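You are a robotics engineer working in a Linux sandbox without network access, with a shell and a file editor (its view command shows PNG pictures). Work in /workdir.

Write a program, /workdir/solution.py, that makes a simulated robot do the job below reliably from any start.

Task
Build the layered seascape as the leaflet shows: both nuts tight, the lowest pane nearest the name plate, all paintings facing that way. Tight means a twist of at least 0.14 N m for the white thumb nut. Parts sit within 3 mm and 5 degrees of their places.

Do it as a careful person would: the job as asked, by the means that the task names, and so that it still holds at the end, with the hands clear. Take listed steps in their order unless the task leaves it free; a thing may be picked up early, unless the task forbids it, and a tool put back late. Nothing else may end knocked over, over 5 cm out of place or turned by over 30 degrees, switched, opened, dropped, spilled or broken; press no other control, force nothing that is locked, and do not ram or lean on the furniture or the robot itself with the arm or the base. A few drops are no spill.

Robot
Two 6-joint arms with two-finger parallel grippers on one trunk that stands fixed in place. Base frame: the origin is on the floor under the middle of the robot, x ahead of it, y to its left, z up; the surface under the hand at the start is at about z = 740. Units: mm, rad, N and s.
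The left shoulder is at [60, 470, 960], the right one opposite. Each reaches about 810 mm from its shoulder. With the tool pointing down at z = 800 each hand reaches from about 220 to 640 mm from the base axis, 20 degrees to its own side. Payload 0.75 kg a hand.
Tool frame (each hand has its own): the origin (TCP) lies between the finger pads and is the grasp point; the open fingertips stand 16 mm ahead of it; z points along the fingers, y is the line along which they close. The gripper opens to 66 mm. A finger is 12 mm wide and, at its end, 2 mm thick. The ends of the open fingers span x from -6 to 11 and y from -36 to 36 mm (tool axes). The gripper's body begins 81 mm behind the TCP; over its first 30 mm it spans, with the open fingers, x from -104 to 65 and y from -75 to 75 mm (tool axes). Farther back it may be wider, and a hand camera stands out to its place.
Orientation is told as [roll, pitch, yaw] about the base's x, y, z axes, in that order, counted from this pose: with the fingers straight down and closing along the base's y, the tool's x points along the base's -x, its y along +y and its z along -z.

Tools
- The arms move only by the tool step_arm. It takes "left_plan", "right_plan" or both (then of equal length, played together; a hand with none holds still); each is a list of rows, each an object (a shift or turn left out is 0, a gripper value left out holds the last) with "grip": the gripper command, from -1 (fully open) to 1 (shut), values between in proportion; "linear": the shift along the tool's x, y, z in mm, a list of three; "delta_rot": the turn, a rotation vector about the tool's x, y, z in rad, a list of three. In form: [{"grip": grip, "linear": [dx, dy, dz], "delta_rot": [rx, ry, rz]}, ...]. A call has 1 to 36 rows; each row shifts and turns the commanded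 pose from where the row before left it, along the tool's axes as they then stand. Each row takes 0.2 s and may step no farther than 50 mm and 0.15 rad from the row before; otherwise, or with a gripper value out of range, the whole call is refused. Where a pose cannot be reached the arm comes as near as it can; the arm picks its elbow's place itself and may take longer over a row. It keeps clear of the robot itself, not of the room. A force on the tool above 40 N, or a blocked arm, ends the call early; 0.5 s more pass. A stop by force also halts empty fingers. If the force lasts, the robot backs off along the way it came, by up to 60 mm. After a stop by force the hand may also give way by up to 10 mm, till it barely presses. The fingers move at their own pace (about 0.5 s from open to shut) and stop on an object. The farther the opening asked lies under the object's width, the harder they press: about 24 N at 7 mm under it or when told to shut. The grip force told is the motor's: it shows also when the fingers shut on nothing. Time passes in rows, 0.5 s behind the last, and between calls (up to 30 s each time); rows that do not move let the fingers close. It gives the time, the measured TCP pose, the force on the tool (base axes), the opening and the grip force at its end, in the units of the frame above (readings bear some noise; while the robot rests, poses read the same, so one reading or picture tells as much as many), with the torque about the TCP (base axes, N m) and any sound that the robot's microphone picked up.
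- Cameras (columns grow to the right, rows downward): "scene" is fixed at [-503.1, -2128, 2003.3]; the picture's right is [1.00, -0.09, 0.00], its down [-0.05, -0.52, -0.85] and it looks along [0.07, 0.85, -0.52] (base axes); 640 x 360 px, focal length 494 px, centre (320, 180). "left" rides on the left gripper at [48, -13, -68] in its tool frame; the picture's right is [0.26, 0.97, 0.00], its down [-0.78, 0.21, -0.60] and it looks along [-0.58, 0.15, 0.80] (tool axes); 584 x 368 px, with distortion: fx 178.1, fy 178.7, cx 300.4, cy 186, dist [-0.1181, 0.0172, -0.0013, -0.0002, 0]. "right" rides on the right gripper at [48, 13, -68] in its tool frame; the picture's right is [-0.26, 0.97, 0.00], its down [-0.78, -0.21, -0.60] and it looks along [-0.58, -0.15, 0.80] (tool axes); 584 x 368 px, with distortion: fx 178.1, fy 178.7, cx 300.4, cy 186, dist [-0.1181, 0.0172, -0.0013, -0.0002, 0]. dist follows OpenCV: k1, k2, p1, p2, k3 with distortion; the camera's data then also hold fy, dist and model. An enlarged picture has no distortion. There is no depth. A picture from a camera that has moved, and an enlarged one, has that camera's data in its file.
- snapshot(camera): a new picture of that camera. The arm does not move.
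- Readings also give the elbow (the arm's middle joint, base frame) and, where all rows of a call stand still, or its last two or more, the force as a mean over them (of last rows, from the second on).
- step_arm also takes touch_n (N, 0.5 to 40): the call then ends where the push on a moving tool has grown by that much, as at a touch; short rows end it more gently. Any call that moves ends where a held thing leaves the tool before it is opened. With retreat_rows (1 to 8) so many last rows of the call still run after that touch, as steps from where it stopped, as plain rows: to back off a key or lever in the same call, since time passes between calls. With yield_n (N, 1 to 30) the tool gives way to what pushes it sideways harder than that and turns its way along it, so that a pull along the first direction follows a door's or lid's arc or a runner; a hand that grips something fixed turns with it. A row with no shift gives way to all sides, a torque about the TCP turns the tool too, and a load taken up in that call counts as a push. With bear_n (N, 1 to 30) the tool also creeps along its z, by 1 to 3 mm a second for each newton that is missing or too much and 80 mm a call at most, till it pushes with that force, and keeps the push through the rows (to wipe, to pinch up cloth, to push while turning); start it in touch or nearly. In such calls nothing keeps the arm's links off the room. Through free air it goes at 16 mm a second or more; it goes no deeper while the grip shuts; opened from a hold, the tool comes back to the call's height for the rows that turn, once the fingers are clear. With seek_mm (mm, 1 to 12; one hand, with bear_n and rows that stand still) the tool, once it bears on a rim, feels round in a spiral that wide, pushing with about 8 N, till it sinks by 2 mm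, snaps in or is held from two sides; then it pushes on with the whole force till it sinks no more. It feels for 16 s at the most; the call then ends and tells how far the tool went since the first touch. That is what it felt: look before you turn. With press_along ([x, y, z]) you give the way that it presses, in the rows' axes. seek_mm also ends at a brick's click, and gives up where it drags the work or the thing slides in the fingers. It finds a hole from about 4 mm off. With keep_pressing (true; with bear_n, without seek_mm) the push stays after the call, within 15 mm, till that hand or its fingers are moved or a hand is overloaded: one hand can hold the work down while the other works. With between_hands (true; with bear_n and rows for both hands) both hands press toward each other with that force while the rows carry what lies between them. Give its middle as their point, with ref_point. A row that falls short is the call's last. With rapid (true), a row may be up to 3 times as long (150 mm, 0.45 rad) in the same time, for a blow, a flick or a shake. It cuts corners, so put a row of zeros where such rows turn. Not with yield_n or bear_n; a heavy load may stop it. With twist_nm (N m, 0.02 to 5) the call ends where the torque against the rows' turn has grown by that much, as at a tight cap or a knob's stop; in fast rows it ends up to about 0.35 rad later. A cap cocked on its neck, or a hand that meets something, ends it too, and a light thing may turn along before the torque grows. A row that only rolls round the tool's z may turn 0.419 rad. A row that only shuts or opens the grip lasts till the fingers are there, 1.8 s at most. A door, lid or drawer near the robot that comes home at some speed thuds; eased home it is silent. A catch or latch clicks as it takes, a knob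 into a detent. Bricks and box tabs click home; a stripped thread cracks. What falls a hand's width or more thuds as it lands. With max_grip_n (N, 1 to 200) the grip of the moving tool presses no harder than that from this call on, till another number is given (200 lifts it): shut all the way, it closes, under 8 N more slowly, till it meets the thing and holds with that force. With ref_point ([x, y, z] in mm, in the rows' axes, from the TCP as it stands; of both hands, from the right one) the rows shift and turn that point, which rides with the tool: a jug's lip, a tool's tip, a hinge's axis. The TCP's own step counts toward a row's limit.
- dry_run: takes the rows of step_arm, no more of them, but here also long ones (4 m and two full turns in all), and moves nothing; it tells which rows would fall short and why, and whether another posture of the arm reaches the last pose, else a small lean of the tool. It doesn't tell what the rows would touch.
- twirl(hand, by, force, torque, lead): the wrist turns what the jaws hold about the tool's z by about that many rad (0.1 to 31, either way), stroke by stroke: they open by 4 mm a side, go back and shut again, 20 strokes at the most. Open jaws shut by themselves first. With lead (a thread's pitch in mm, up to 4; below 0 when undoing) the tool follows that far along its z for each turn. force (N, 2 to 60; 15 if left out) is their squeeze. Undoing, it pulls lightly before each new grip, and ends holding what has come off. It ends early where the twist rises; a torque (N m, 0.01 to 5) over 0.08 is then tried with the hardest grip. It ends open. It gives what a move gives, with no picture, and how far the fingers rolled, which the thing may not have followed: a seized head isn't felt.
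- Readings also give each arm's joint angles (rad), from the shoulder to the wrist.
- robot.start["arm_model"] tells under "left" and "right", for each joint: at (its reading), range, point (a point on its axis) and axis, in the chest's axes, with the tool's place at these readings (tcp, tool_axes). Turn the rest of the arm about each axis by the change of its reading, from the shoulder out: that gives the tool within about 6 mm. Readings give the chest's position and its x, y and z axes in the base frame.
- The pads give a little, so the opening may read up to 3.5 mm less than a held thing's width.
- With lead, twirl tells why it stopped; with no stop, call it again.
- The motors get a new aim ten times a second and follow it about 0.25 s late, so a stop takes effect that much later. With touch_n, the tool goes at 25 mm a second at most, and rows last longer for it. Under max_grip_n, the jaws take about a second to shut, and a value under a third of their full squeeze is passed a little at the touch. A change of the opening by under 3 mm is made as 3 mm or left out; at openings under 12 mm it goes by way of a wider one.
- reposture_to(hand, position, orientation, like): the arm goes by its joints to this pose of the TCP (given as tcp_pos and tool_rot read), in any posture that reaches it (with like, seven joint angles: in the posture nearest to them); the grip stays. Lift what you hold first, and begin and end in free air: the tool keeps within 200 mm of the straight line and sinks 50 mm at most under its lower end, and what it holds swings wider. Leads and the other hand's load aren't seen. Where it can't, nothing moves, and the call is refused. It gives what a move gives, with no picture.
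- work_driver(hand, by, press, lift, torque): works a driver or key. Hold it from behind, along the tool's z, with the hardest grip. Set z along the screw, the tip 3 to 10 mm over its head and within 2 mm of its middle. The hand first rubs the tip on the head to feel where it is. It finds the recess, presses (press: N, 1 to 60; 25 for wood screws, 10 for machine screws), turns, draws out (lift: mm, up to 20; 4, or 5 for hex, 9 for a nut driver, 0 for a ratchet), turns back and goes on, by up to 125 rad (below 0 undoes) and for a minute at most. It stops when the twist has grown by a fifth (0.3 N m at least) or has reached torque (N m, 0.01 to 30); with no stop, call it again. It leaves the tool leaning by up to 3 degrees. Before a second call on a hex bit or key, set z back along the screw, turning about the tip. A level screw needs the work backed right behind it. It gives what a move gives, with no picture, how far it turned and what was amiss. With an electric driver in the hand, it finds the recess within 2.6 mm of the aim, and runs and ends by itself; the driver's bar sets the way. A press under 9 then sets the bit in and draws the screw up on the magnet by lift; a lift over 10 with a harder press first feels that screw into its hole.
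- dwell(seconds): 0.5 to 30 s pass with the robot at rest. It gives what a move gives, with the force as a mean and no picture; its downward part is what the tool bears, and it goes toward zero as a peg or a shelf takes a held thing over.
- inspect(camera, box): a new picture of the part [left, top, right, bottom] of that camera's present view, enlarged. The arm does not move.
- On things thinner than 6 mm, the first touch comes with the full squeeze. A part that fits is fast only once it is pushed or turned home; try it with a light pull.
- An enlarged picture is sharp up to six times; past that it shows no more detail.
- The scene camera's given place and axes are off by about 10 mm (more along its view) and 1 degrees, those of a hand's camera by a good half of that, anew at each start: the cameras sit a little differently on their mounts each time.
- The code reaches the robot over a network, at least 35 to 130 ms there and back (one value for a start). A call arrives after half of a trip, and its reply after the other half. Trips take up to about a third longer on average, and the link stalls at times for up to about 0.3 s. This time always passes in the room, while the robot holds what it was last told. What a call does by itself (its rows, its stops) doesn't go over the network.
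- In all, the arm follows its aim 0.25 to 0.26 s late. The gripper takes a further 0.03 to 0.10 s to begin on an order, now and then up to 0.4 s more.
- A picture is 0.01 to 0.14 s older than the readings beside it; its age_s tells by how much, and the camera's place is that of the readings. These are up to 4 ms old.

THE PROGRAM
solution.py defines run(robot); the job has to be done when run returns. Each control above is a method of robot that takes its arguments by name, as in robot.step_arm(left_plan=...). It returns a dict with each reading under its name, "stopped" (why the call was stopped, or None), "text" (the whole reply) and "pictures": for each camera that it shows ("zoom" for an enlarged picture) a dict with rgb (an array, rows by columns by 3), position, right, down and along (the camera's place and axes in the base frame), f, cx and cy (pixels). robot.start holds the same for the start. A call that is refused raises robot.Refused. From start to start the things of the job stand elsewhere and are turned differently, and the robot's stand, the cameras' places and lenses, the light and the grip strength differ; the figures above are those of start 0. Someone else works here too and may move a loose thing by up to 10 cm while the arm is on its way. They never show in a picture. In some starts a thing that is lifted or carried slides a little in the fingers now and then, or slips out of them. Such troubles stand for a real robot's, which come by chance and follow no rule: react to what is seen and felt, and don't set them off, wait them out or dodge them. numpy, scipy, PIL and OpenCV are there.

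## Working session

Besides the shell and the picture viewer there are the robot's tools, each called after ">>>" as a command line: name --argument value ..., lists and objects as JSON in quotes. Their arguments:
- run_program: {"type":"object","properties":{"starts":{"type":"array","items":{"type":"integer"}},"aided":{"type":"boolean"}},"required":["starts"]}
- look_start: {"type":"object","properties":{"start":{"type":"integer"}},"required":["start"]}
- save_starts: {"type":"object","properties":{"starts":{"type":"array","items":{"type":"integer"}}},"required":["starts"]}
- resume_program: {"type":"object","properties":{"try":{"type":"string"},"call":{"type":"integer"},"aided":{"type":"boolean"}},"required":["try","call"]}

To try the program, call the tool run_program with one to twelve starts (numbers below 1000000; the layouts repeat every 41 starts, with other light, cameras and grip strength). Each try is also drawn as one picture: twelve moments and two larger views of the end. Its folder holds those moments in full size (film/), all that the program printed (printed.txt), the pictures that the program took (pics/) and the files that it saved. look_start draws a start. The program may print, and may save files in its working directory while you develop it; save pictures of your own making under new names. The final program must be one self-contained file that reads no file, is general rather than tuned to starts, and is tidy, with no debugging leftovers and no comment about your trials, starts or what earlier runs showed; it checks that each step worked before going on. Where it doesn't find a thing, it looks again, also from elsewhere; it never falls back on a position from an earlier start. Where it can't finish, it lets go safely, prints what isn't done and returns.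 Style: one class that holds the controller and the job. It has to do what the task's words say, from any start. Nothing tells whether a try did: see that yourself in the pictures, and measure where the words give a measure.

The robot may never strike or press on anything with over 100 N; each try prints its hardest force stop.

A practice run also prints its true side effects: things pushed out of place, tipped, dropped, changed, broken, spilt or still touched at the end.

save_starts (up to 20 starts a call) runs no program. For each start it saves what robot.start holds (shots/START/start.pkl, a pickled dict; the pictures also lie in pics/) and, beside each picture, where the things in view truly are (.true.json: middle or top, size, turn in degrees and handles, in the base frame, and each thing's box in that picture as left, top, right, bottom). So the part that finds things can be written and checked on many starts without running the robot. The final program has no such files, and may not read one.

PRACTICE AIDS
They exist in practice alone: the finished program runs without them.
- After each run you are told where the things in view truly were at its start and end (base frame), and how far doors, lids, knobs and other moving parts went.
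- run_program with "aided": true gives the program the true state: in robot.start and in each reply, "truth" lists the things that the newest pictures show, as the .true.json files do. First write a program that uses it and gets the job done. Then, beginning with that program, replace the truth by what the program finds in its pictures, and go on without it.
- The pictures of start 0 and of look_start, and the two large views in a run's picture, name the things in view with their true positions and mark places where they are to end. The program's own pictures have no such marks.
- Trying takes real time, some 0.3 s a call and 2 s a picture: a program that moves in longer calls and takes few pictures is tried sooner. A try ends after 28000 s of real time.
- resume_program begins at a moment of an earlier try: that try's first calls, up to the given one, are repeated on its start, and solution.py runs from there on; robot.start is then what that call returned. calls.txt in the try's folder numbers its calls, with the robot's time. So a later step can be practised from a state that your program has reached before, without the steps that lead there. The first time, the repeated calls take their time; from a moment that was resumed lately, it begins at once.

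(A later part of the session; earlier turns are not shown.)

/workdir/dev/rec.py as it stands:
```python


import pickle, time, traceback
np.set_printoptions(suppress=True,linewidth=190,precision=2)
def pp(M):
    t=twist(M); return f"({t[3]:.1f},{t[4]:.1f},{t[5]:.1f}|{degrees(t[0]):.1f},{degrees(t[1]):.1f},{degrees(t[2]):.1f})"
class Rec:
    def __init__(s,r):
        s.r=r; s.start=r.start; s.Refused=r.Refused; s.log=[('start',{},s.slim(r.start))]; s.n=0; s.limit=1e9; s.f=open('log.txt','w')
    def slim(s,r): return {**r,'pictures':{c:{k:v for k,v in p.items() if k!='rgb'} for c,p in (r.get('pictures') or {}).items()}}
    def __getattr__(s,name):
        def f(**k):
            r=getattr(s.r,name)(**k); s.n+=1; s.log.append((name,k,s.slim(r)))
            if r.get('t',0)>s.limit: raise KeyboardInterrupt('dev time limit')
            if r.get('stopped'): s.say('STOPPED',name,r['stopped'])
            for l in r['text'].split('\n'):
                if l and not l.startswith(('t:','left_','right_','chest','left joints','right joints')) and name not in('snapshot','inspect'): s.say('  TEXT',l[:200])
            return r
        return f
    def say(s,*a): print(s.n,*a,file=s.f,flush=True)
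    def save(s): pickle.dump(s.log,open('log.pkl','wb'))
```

```bash
cd /workdir; cut -c1-230 runs/019_start7/log.txt | sed -n '/INSERT ->/,$p' | grep -v "see rail\|grip left" | awk '{ if ($2=="roll" && $3=="0.8" && (c++%3)) next; print }' | head -110
```

```text
15 INSERT -> True
15 SCREW left
16   glide left True miss [0.  0.1 1.9] [0. 0. 0.] F [8.9, -8.4, 12.7] op 18.9 in base (0.2,72.8,53.7|0.0,0.4,-72.3)
18 roll 0.8 at -1.917 lag 0.014 Mz 0.06 F [-2.7, 2.3, 6.2] op 19.2 11.3 in base [ 1.3  72.67 72.85] [([338.0, -171.0, 759.0], -34.0), ([440.0, 88.0, 813.0], 47.0)]
21 roll 0.8 at 0.486 lag 0.012 Mz 0.04 F [10.9, -10.7, 9.7] op 19.2 11.4 in base [ 1.38 71.87 72.05] [([338.0, -171.0, 759.0], -34.0), ([440.0, 88.0, 812.0], -89.0)]
25   see base True 0.83/102/1.3 0.83/102/1.0 0.83/102/0.5 moved (0.2,1.4,0.3|0.1,-0.1,0.1) pose (442.2,14.3,749.9|0.0,-0.0,2.2)
26 roll -4.9 at -2.787 lag -0.013 Mz 0.01 F [-4.8, 4.1, 1.9] op 30.3 0.1 in base [-0.3  72.78 68.37] [([338.0, -171.0, 759.0], -34.0), ([440.0, 88.0, 812.0], 179.0)]
27   see base True 0.91/29/0.5 0.93/29/0.4 0.58/60/0.6 moved (0.0,-0.3,0.1|-0.1,-0.0,-0.1) pose (442.2,14.2,750.0|-0.1,-0.0,2.2)
27 truth [('seascape base', [443.0, 16.0, 778.0], -88.0), ('white thumb nut', [338.0, -171.0, 759.0], -34.0), ('white thumb nut', [440.0, 88.0, 812.0], 179.0)]
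29 roll 0.8 at -2.005 lag 0.005 Mz 0.07 F [-2.2, 5.8, 2.3] op 19.2 8.0 in base [ 1.92 74.57 68.28] [([338.0, -171.0, 759.0], -34.0), ([440.0, 88.0, 812.0], 142.0)]
32 roll 0.8 at 0.391 lag 0.009 Mz 0.05 F [-10.0, 7.9, 0.1] op 19.2 8.4 in base [-0.91 71.14 68.2 ] [([338.0, -171.0, 759.0], -34.0), ([437.0, 90.0, 812.0], 8.0)]
36   see base True 0.77/105/3.5 0.81/105/1.9 0.82/105/0.8 moved (-0.2,2.8,0.0|0.3,0.2,0.5) pose (442.1,15.2,750.0|-0.0,-0.1,2.4)
37 roll -4.8 at -2.789 lag -0.011 Mz 0.06 F [-5.0, 6.9, 0.5] op 30.3 0.1 in base [-0.1  71.59 66.73] [([338.0, -171.0, 759.0], -34.0), ([439.0, 90.0, 811.0], -83.0)]
38   see base True 0.89/59/0.9 0.89/56/0.4 0.89/55/0.2 moved (-0.4,-0.3,-0.2|-0.0,0.1,0.2) pose (442.0,15.1,750.0|-0.1,-0.0,2.5)
38 truth [('seascape base', [443.0, 18.0, 778.0], -87.0), ('white thumb nut', [338.0, -171.0, 759.0], -34.0), ('white thumb nut', [439.0, 90.0, 811.0], -83.0)]
40 roll 0.8 at -2.01 lag 0.01 Mz 0.09 F [1.8, -0.9, 2.9] op 19.2 8.3 in base [ 0.22 73.01 66.11] [([338.0, -171.0, 759.0], -34.0), ([439.0, 90.0, 811.0], -127.0)]
43 roll 0.8 at 0.386 lag 0.014 Mz 0.03 F [1.8, -0.5, 2.8] op 19.2 7.8 in base [ 0.12 72.58 65.88] [([338.0, -171.0, 759.0], -34.0), ([439.0, 90.0, 811.0], 98.0)]
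47   see base True 0.78/104/1.8 0.83/106/1.6 0.85/106/1.0 moved (-0.4,2.0,0.3|-0.1,-0.1,0.3) pose (441.3,16.9,750.1|-0.2,-0.2,2.8)
48 roll -4.8 at -2.785 lag -0.015 Mz -0.01 F [9.6, -11.4, 6.7] op 30.0 0.0 in base [ 1.06 70.48 65.38] [([338.0, -171.0, 759.0], -34.0), ([439.0, 90.0, 811.0], 6.0)]
49   see base True 0.89/52/1.7 0.89/52/1.0 0.89/51/0.3 moved (0.2,-1.8,0.1|-0.1,-0.1,0.2) pose (441.4,16.1,750.1|-0.2,-0.2,3.0)
49 truth [('seascape base', [442.0, 18.0, 778.0], -87.0), ('white thumb nut', [338.0, -171.0, 759.0], -34.0), ('white thumb nut', [439.0, 90.0, 811.0], 6.0)]
51 roll 0.8 at -2.011 lag 0.011 Mz 0.0 F [-4.1, 3.7, 0.9] op 19.2 7.8 in base [ 1.4  71.82 65.83] [([338.0, -171.0, 759.0], -34.0), ([439.0, 90.0, 810.0], -36.0)]
54 roll 0.8 at 0.39 lag 0.01 Mz 0.01 F [-9.2, 9.3, -0.8] op 19.2 8.2 in base [ 1.3  71.54 65.71] [([338.0, -171.0, 759.0], -34.0), ([439.0, 90.0, 810.0], -172.0)]
58   see base True 0.82/105/1.1 0.83/105/1.1 0.84/105/1.0 moved (0.1,0.8,0.1|-0.0,-0.0,-0.1) pose (441.3,16.4,750.1|-0.3,-0.2,3.0)
59 roll -4.8 at -2.787 lag -0.013 Mz -0.02 F [4.6, -5.2, 2.2] op 30.3 0.1 in base [ 0.7  70.05 65.77] [([338.0, -171.0, 759.0], -34.0), ([439.0, 89.0, 810.0], 96.0)]
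60   see base False 0.50/61/0.8 0.49/61/0.4 0.47/61/0.4 moved (0.0,0.0,-0.0|-0.0,-0.0,0.0) pose (441.3,16.4,750.1|-0.3,-0.2,3.0)
60 truth [('seascape base', [443.0, 18.0, 778.0], -87.0), ('white thumb nut', [338.0, -171.0, 759.0], -34.0), ('white thumb nut', [439.0, 89.0, 810.0], 96.0)]
62 roll 0.8 at -2.013 lag 0.013 Mz 0.03 F [2.6, -2.9, 2.2] op 19.2 8.3 in base [ 1.44 70.81 65.78] [([338.0, -171.0, 759.0], -34.0), ([439.0, 89.0, 810.0], 54.0)]
65 roll 0.8 at 0.393 lag 0.007 Mz 0.03 F [-9.8, 9.2, 0.3] op 19.2 8.4 in base [ 1.25 70.92 65.78] [([338.0, -171.0, 759.0], -34.0), ([439.0, 89.0, 809.0], -82.0)]
69   see base True 0.84/106/0.9 0.84/106/0.9 0.86/105/0.8 moved (0.0,0.2,0.3|-0.1,-0.0,-0.1) pose (441.3,16.6,750.2|-0.3,-0.3,2.9)
70 roll -4.8 at -2.779 lag -0.021 Mz -0.02 F [6.5, -6.9, 1.4] op 30.3 0.1 in base [ 1.43 69.99 66.11] [([338.0, -171.0, 759.0], -34.0), ([439.0, 89.0, 809.0], -174.0)]
71   see base True 0.86/53/1.7 0.87/53/1.0 0.91/51/1.8 moved (0.2,-1.7,0.3|-0.2,-0.1,0.1) pose (441.3,16.2,750.2|-0.3,-0.3,2.9)
71 truth [('seascape base', [443.0, 18.0, 778.0], -87.0), ('white thumb nut', [338.0, -171.0, 759.0], -34.0), ('white thumb nut', [439.0, 89.0, 809.0], -174.0)]
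73 roll 0.8 at -2.006 lag 0.006 Mz 0.07 F [-6.3, 6.1, -0.2] op 19.2 8.1 in base [ 1.62 70.82 66.11] [([338.0, -171.0, 759.0], -34.0), ([439.0, 89.0, 809.0], 144.0)]
76 roll 0.8 at 0.39 lag 0.01 Mz 0.1 F [-4.2, 4.3, 3.1] op 19.2 8.3 in base [ 1.76 71.38 65.62] [([338.0, -171.0, 759.0], -34.0), ([439.0, 89.0, 809.0], 8.0)]
80   see base True 0.85/106/1.0 0.85/105/0.9 0.86/105/0.8 moved (0.1,0.7,0.2|0.0,-0.0,-0.1) pose (441.3,16.4,750.2|-0.4,-0.3,2.9)
81 roll -4.8 at -2.786 lag -0.014 Mz -0.03 F [5.0, -5.3, 5.6] op 30.3 0.0 in base [ 0.69 69.79 65.76] [([338.0, -171.0, 759.0], -34.0), ([439.0, 89.0, 808.0], -83.0)]
82   see base False 0.45/61/0.6 0.48/61/0.5 0.43/61/0.2 moved (-0.0,0.0,0.0|0.0,0.0,0.0) pose (441.3,16.4,750.2|-0.4,-0.3,2.9)
82 truth [('seascape base', [443.0, 18.0, 778.0], -87.0), ('white thumb nut', [338.0, -171.0, 759.0], -34.0), ('white thumb nut', [439.0, 89.0, 808.0], -83.0)]
84 roll 0.8 at -2.013 lag 0.013 Mz 0.01 F [-3.9, 4.1, -0.2] op 19.2 7.3 in base [ 1.85 70.83 65.96] [([338.0, -171.0, 759.0], -34.0), ([439.0, 89.0, 808.0], -125.0)]
87 roll 0.8 at 0.391 lag 0.009 Mz 0.06 F [-3.7, 3.7, 0.7] op 19.2 8.6 in base [ 1.76 70.93 65.87] [([338.0, -171.0, 759.0], -34.0), ([439.0, 89.0, 808.0], 98.0)]
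91   see base True 0.84/106/1.0 0.85/106/0.9 0.85/105/0.8 moved (0.2,0.5,0.4|-0.0,-0.0,-0.1) pose (441.2,16.5,750.2|-0.4,-0.3,2.9)
92 roll -4.8 at -2.788 lag -0.012 Mz -0.06 F [-4.1, 3.5, 1.8] op 30.3 0.1 in base [ 1.1  69.97 66.07] [([338.0, -171.0, 759.0], -34.0), ([439.0, 89.0, 808.0], 6.0)]
93   see base False 0.50/61/0.8 0.52/61/0.6 0.68/54/0.9 moved (-0.0,0.0,-0.0|0.0,-0.0,0.0) pose (441.2,16.5,750.2|-0.4,-0.3,2.9)
93 truth [('seascape base', [443.0, 18.0, 778.0], -87.0), ('white thumb nut', [338.0, -171.0, 759.0], -34.0), ('white thumb nut', [439.0, 89.0, 808.0], 6.0)]
95 roll 0.8 at -2.013 lag 0.013 Mz 0.06 F [-6.6, 4.9, 0.8] op 19.2 7.8 in base [ 1.52 70.25 65.97] [([338.0, -171.0, 759.0], -34.0), ([439.0, 89.0, 807.0], -37.0)]
98 roll 0.8 at 0.384 lag 0.016 Mz 0.05 F [-1.0, 0.8, 1.7] op 19.2 8.4 in base [ 1.43 70.55 65.87] [([338.0, -171.0, 759.0], -34.0), ([439.0, 89.0, 807.0], -172.0)]
102   see base True 0.84/106/0.7 0.85/106/0.7 0.86/105/0.7 moved (0.3,0.3,0.2|-0.0,-0.0,-0.1) pose (441.3,16.6,750.3|-0.5,-0.3,2.9)
103 roll -4.8 at -2.784 lag -0.016 Mz -0.03 F [-1.7, 1.2, 1.4] op 30.3 0.1 in base [ 0.62 69.55 66.31] [([338.0, -171.0, 759.0], -34.0), ([439.0, 89.0, 807.0], 96.0)]
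104   see base True 0.82/30/0.3 0.87/35/0.9 0.87/39/0.3 moved (0.3,-1.4,0.1|-0.1,-0.0,0.3) pose (441.6,15.6,750.3|-0.5,-0.4,3.1)
104 truth [('seascape base', [443.0, 18.0, 778.0], -87.0), ('white thumb nut', [338.0, -171.0, 759.0], -34.0), ('white thumb nut', [439.0, 89.0, 807.0], 96.0)]
106 roll 0.8 at -2.013 lag 0.013 Mz 0.08 F [2.6, -3.9, 3.2] op 19.6 8.1 in base [ 1.65 70.99 65.95] [([338.0, -171.0, 759.0], -34.0), ([439.0, 89.0, 807.0], 82.0)]
109 roll -1.5 at -2.689 lag -0.011 Mz -0.04 F [-2.3, 1.1, 1.2] op 30.0 0.1 in base [ 0.97 71.16 66.35] [([338.0, -171.0, 759.0], -34.0), ([440.0, 90.0, 807.0], 75.0)]
111 roll 0.04 at -2.677 lag 0.017 Mz 0.23 F [-5.6, 5.2, 0.9] op 19.2 28.6 in base [ 1.49 71.53 66.35] [([338.0, -171.0, 759.0], -34.0), ([439.0, 89.0, 807.0], 75.0)]
112 roll 0.04 at -2.641 lag 0.021 Mz 0.28 F [-4.7, 3.6, 1.5] op 19.2 27.5 in base [ 1.71 71.72 66.35] [([338.0, -171.0, 759.0], -34.0), ([439.0, 89.0, 807.0], 73.0)]
113 roll 0.04 at -2.599 lag 0.019 Mz 0.24 F [-4.5, 3.7, 1.6] op 19.2 27.9 in base [ 1.7  71.62 66.35] [([338.0, -171.0, 759.0], -34.0), ([439.0, 89.0, 807.0], 73.0)]
114 roll 0.04 at -2.557 lag 0.017 Mz 0.19 F [-5.9, 4.2, 0.5] op 19.2 27.8 in base [ 1.7  71.62 66.35] [([338.0, -171.0, 759.0], -34.0), ([439.0, 89.0, 807.0], 73.0)]
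115 roll 0.04 at -2.517 lag 0.017 Mz 0.18 F [-5.3, 4.7, 0.0] op 19.2 28.0 in base [ 1.7  71.52 66.25] [([338.0, -171.0, 759.0], -34.0), ([439.0, 89.0, 807.0], 73.0)]
116 roll 0.04 at -2.471 lag 0.011 Mz 0.17 F [-4.0, 4.2, 1.8] op 19.2 28.3 in base [ 1.7  71.52 66.25] [([338.0, -171.0, 759.0], -34.0), ([439.0, 89.0, 807.0], 72.0)]
117 roll 0.04 at -2.431 lag 0.011 Mz 0.14 F [1.8, -2.1, 3.8] op 19.2 27.7 in base [ 1.7  71.52 66.25] [([338.0, -171.0, 759.0], -34.0), ([439.0, 89.0, 807.0], 72.0)]
118 roll 0.04 at -2.39 lag 0.01 Mz 0.11 F [-6.0, 5.0, 2.2] op 18.9 28.6 in base [ 1.7  71.52 66.25] [([338.0, -171.0, 759.0], -34.0), ([439.0, 89.0, 807.0], 72.0)]
119 roll 0.04 at -2.352 lag 0.012 Mz 0.14 F [-6.1, 4.9, 0.5] op 18.9 27.7 in base [ 1.69 71.42 66.25] [([338.0, -171.0, 759.0], -34.0), ([439.0, 89.0, 807.0], 72.0)]
120 roll 0.04 at -2.313 lag 0.013 Mz 0.18 F [-5.8, 5.0, -0.7] op 18.9 29.1 in base [ 1.69 71.32 66.25] [([338.0, -171.0, 759.0], -34.0), ([439.0, 89.0, 807.0], 72.0)]
121 roll 0.04 at -2.275 lag 0.015 Mz 0.28 F [2.2, -4.5, 2.6] op 18.9 28.4 in base [ 1.69 71.32 66.15] [([338.0, -171.0, 759.0], -34.0), ([439.0, 89.0, 807.0], 72.0)]
122 roll 0.04 at -2.238 lag 0.018 Mz 0.32 F [2.5, -5.0, 3.4] op 18.9 27.9 in base [ 1.77 71.11 66.05] [([338.0, -171.0, 759.0], -34.0), ([439.0, 89.0, 807.0], 71.0)]
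123 t: 372.1
left_tcp_pos: [439.4, 89.1, 814.7]
left_tool_rot: [0.026, -0.028, 1.431]
left_wrist_force: [3.1, -3.5, 2.9]
left_mean force: [2.89, -4.56, 3.47]
left_moment: [0.24, 0.1, 0.09]
left_opening: 18.9
left_grasp_force: 28.0
left_joint angles: [0.789, 0.84, 0.0, 1.079, -0.005, 1.262, 2.222]
left_elbow: [244.8, 283.1, 1116.0]
right_tcp_pos: [295.2, -329.3, 1005.5]
right_tool_rot: [0.031, -0.006, -0.065]
right_wrist_force: [0.6, -0.7, -0.1]
right_mean force: [0.16, 0.21, -0.09]
right_moment: [0.03, 0.0, 0.0]
right_opening: 49.6
right_grasp_force: 0.0
right_joint angles: [0.522, -0.276, 0.0, 2.047, 0.024, 1.349, 0.579]
right_elbow: [39.1, -482.0, 1265.1]
chest position: [-0.1, 0.0, 960.0]
chest axes: [[1.0, 0.0, 0.0001], [0.0, 1.0, 0.0], [-0.0001, 0.0, 1.0]]
123 SCREW -> None
123 RELEASE left base
125   glide left True miss [-0.86 -0.36 -0.72] [-0.1   0.14 -0.09] F [-0.5, -0.4, -6.6] op 37.0 
125 RELEASE -> None
125 SEATED left nut
126   see base True 0.97/52/0.8 0.98/51/0.5 0.98/49/0.2 moved (0.3,-0.4,-0.0|0.0,-0.0,-0.3) pose (441.7,15.3,750.2|-0.4,-0.4,2.8)
126   see nut True 0.70/32/1.5 0.72/32/0.8 0.70/33/1.0 moved (-0.3,0.7,0.1|-0.2,0.0,-0.0) pose (0.3,71.9,48.1|-0.0,0.0,-72.0)
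126 SEATED -> True
126 MARK nuts t 374.8
127  travel left True [ 300.  330. 1000.] miss [ 0.4  -1.77  1.36]
```

```bash
cd /workdir
cut -c1-200 runs/018_start33/log.txt | sed -n '/MARK bar/,$p' | head -40
```

```text
67 MARK bar t 124.7
67 MOUNT rail
67 STAGE rail
67 PLAN rail ('right', 0, 0.2, '(11.0,0.0,25.0|0.0,0.0,0.0)')
67 STAGE -> ..
67 PICK rail
67 TAKE_HOLD rail
68  travel right True [ 479.61 -162.45  810.  ] miss [1.62 5.09 2.94]
69   see rail False 0.06/212/1.7 0.17/210/2.4 0.38/260/2.9 moved (-0.0,0.0,0.0|-0.0,-0.0,0.0) pose (490.6,-162.5,750.0|0.0,-0.1,-179.4)
69 LOCATE rail
70  travel right True [ 373.4  -149.93  909.33] miss [0.67 0.52 2.15]
72  travel right True [ 503.18 -202.45  943.73] miss [ 0.12  0.55 -0.59]
74  travel right True [ 442.88 -111.76  935.57] miss [-0.17  0.24  0.91]
76  travel right True [ 489.44 -149.93  947.81] miss [-0.39 -0.39 -0.22]
77 EXAMINE rail
78  travel right True [ 392.41 -119.95  898.3 ] miss [ 0.66 -4.34  0.53]
79 MATCH rail
79   see rail True 0.76/341/1.4 moved (-8.4,-5.0,0.7|-0.1,0.1,0.3) pose (440.4,-137.6,750.0|0.0,0.0,-179.7)
79 MATCH -> True
79 EXAMINE -> True
79 LOCATE -> None
79 TAKE_HOLD -> False
79 PICK -> False
79 STAGE rail
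79 PLAN rail None
79 PLAN rail None
79 Traceback (most recent call last):
  File "solution.py", line 1524, in run
    for n,f in STEPS[first:names.index(cfg.get('to','sunset'))+1]: f(B); B.mark(n)
                                                                   ~^^^
  File "solution.py", line 1513, in <lambda>
    STEPS=[('found',lambda B:B.find_all()),('bar',lambda B:B.mount(B.bar,BAR_SEATS)),('rails',lambda B:B.fit_rails()),('near',lambda B:B.bring_base_near()),('nuts',lambda B:B.fit_nuts())]+[
                                                                                                       ~~~~~~~~~~~^^
  File "solution.py", line 1423, in fit_rails
    self.mount(rail, rail_seat(side)[None])
    ~~~~~~~~~~^^^^^^^^^^^^^^^^^^^^^^^^^^^^^
  File "solution.py", line 1496, in g
    r.say(name.upper(),*[getattr(x,'name',x) for x in a if isinstance(x,str) or hasattr(x,'name')]); out=f(s,*a,**k)
                                                                                                         ~^^^^^^^^^^
  File "solution.py", line 1389, in mount
```

```bash
cd /workdir && wc -l src/*.py dev/*.py && cat mk.sh cfg.json
```

```text
   171 src/a_geom.py
   349 src/b_shapes.py
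   290 src/c_core.py
   182 src/d_motion.py
   144 src/e_find.py
    65 src/f_plan.py
   236 src/g_skill.py
    15 dev/aims.py
    16 dev/e1.py
    31 dev/e2.py
    26 dev/e3.py
    34 dev/e4.py
    17 dev/e5.py
     9 dev/e6.py
    38 dev/env.py
    60 dev/hooks.py
    16 dev/j1.py
    39 dev/j2.py
    14 dev/kin0.py
     8 dev/l1.py
    16 dev/l2.py
    58 dev/lib0.py
    41 dev/p1.py
    22 dev/p2.py
    21 dev/rec.py
    10 dev/t1.py
    24 dev/t2.py
    18 dev/t3.py
    40 dev/t4.py
    25 dev/t5.py
     9 dev/t6.py
    49 dev/t7.py
    19 dev/t8.py
    46 dev/tune.py
    18 dev/u1.py
    12 dev/u2.py
    17 dev/u3.py
    19 dev/u4.py
    13 dev/u5.py
   125 dev/v0.py
     8 dev/w1.py
    16 dev/w10.py
    10 dev/w11.py
     9 dev/w12.py
    25 dev/w2.py
    19 dev/w3.py
     5 dev/w4.py
    18 dev/w5.py
    19 dev/w6.py
    10 dev/w7.py
    21 dev/w8.py
    17 dev/w9.py
    11 dev/x1.py
    27 dev/x2.py
    15 dev/x3.py
    28 dev/x4.py
  2620 total
#!/bin/sh
cd /workdir; cat src/[a-y]_*.py dev/rec.py dev/hooks.py dev/$1.py > solution.py; python3 -c "import solution" && wc -l solution.py
{"try":"018_start7","from":"near","to":"nuts"}
```

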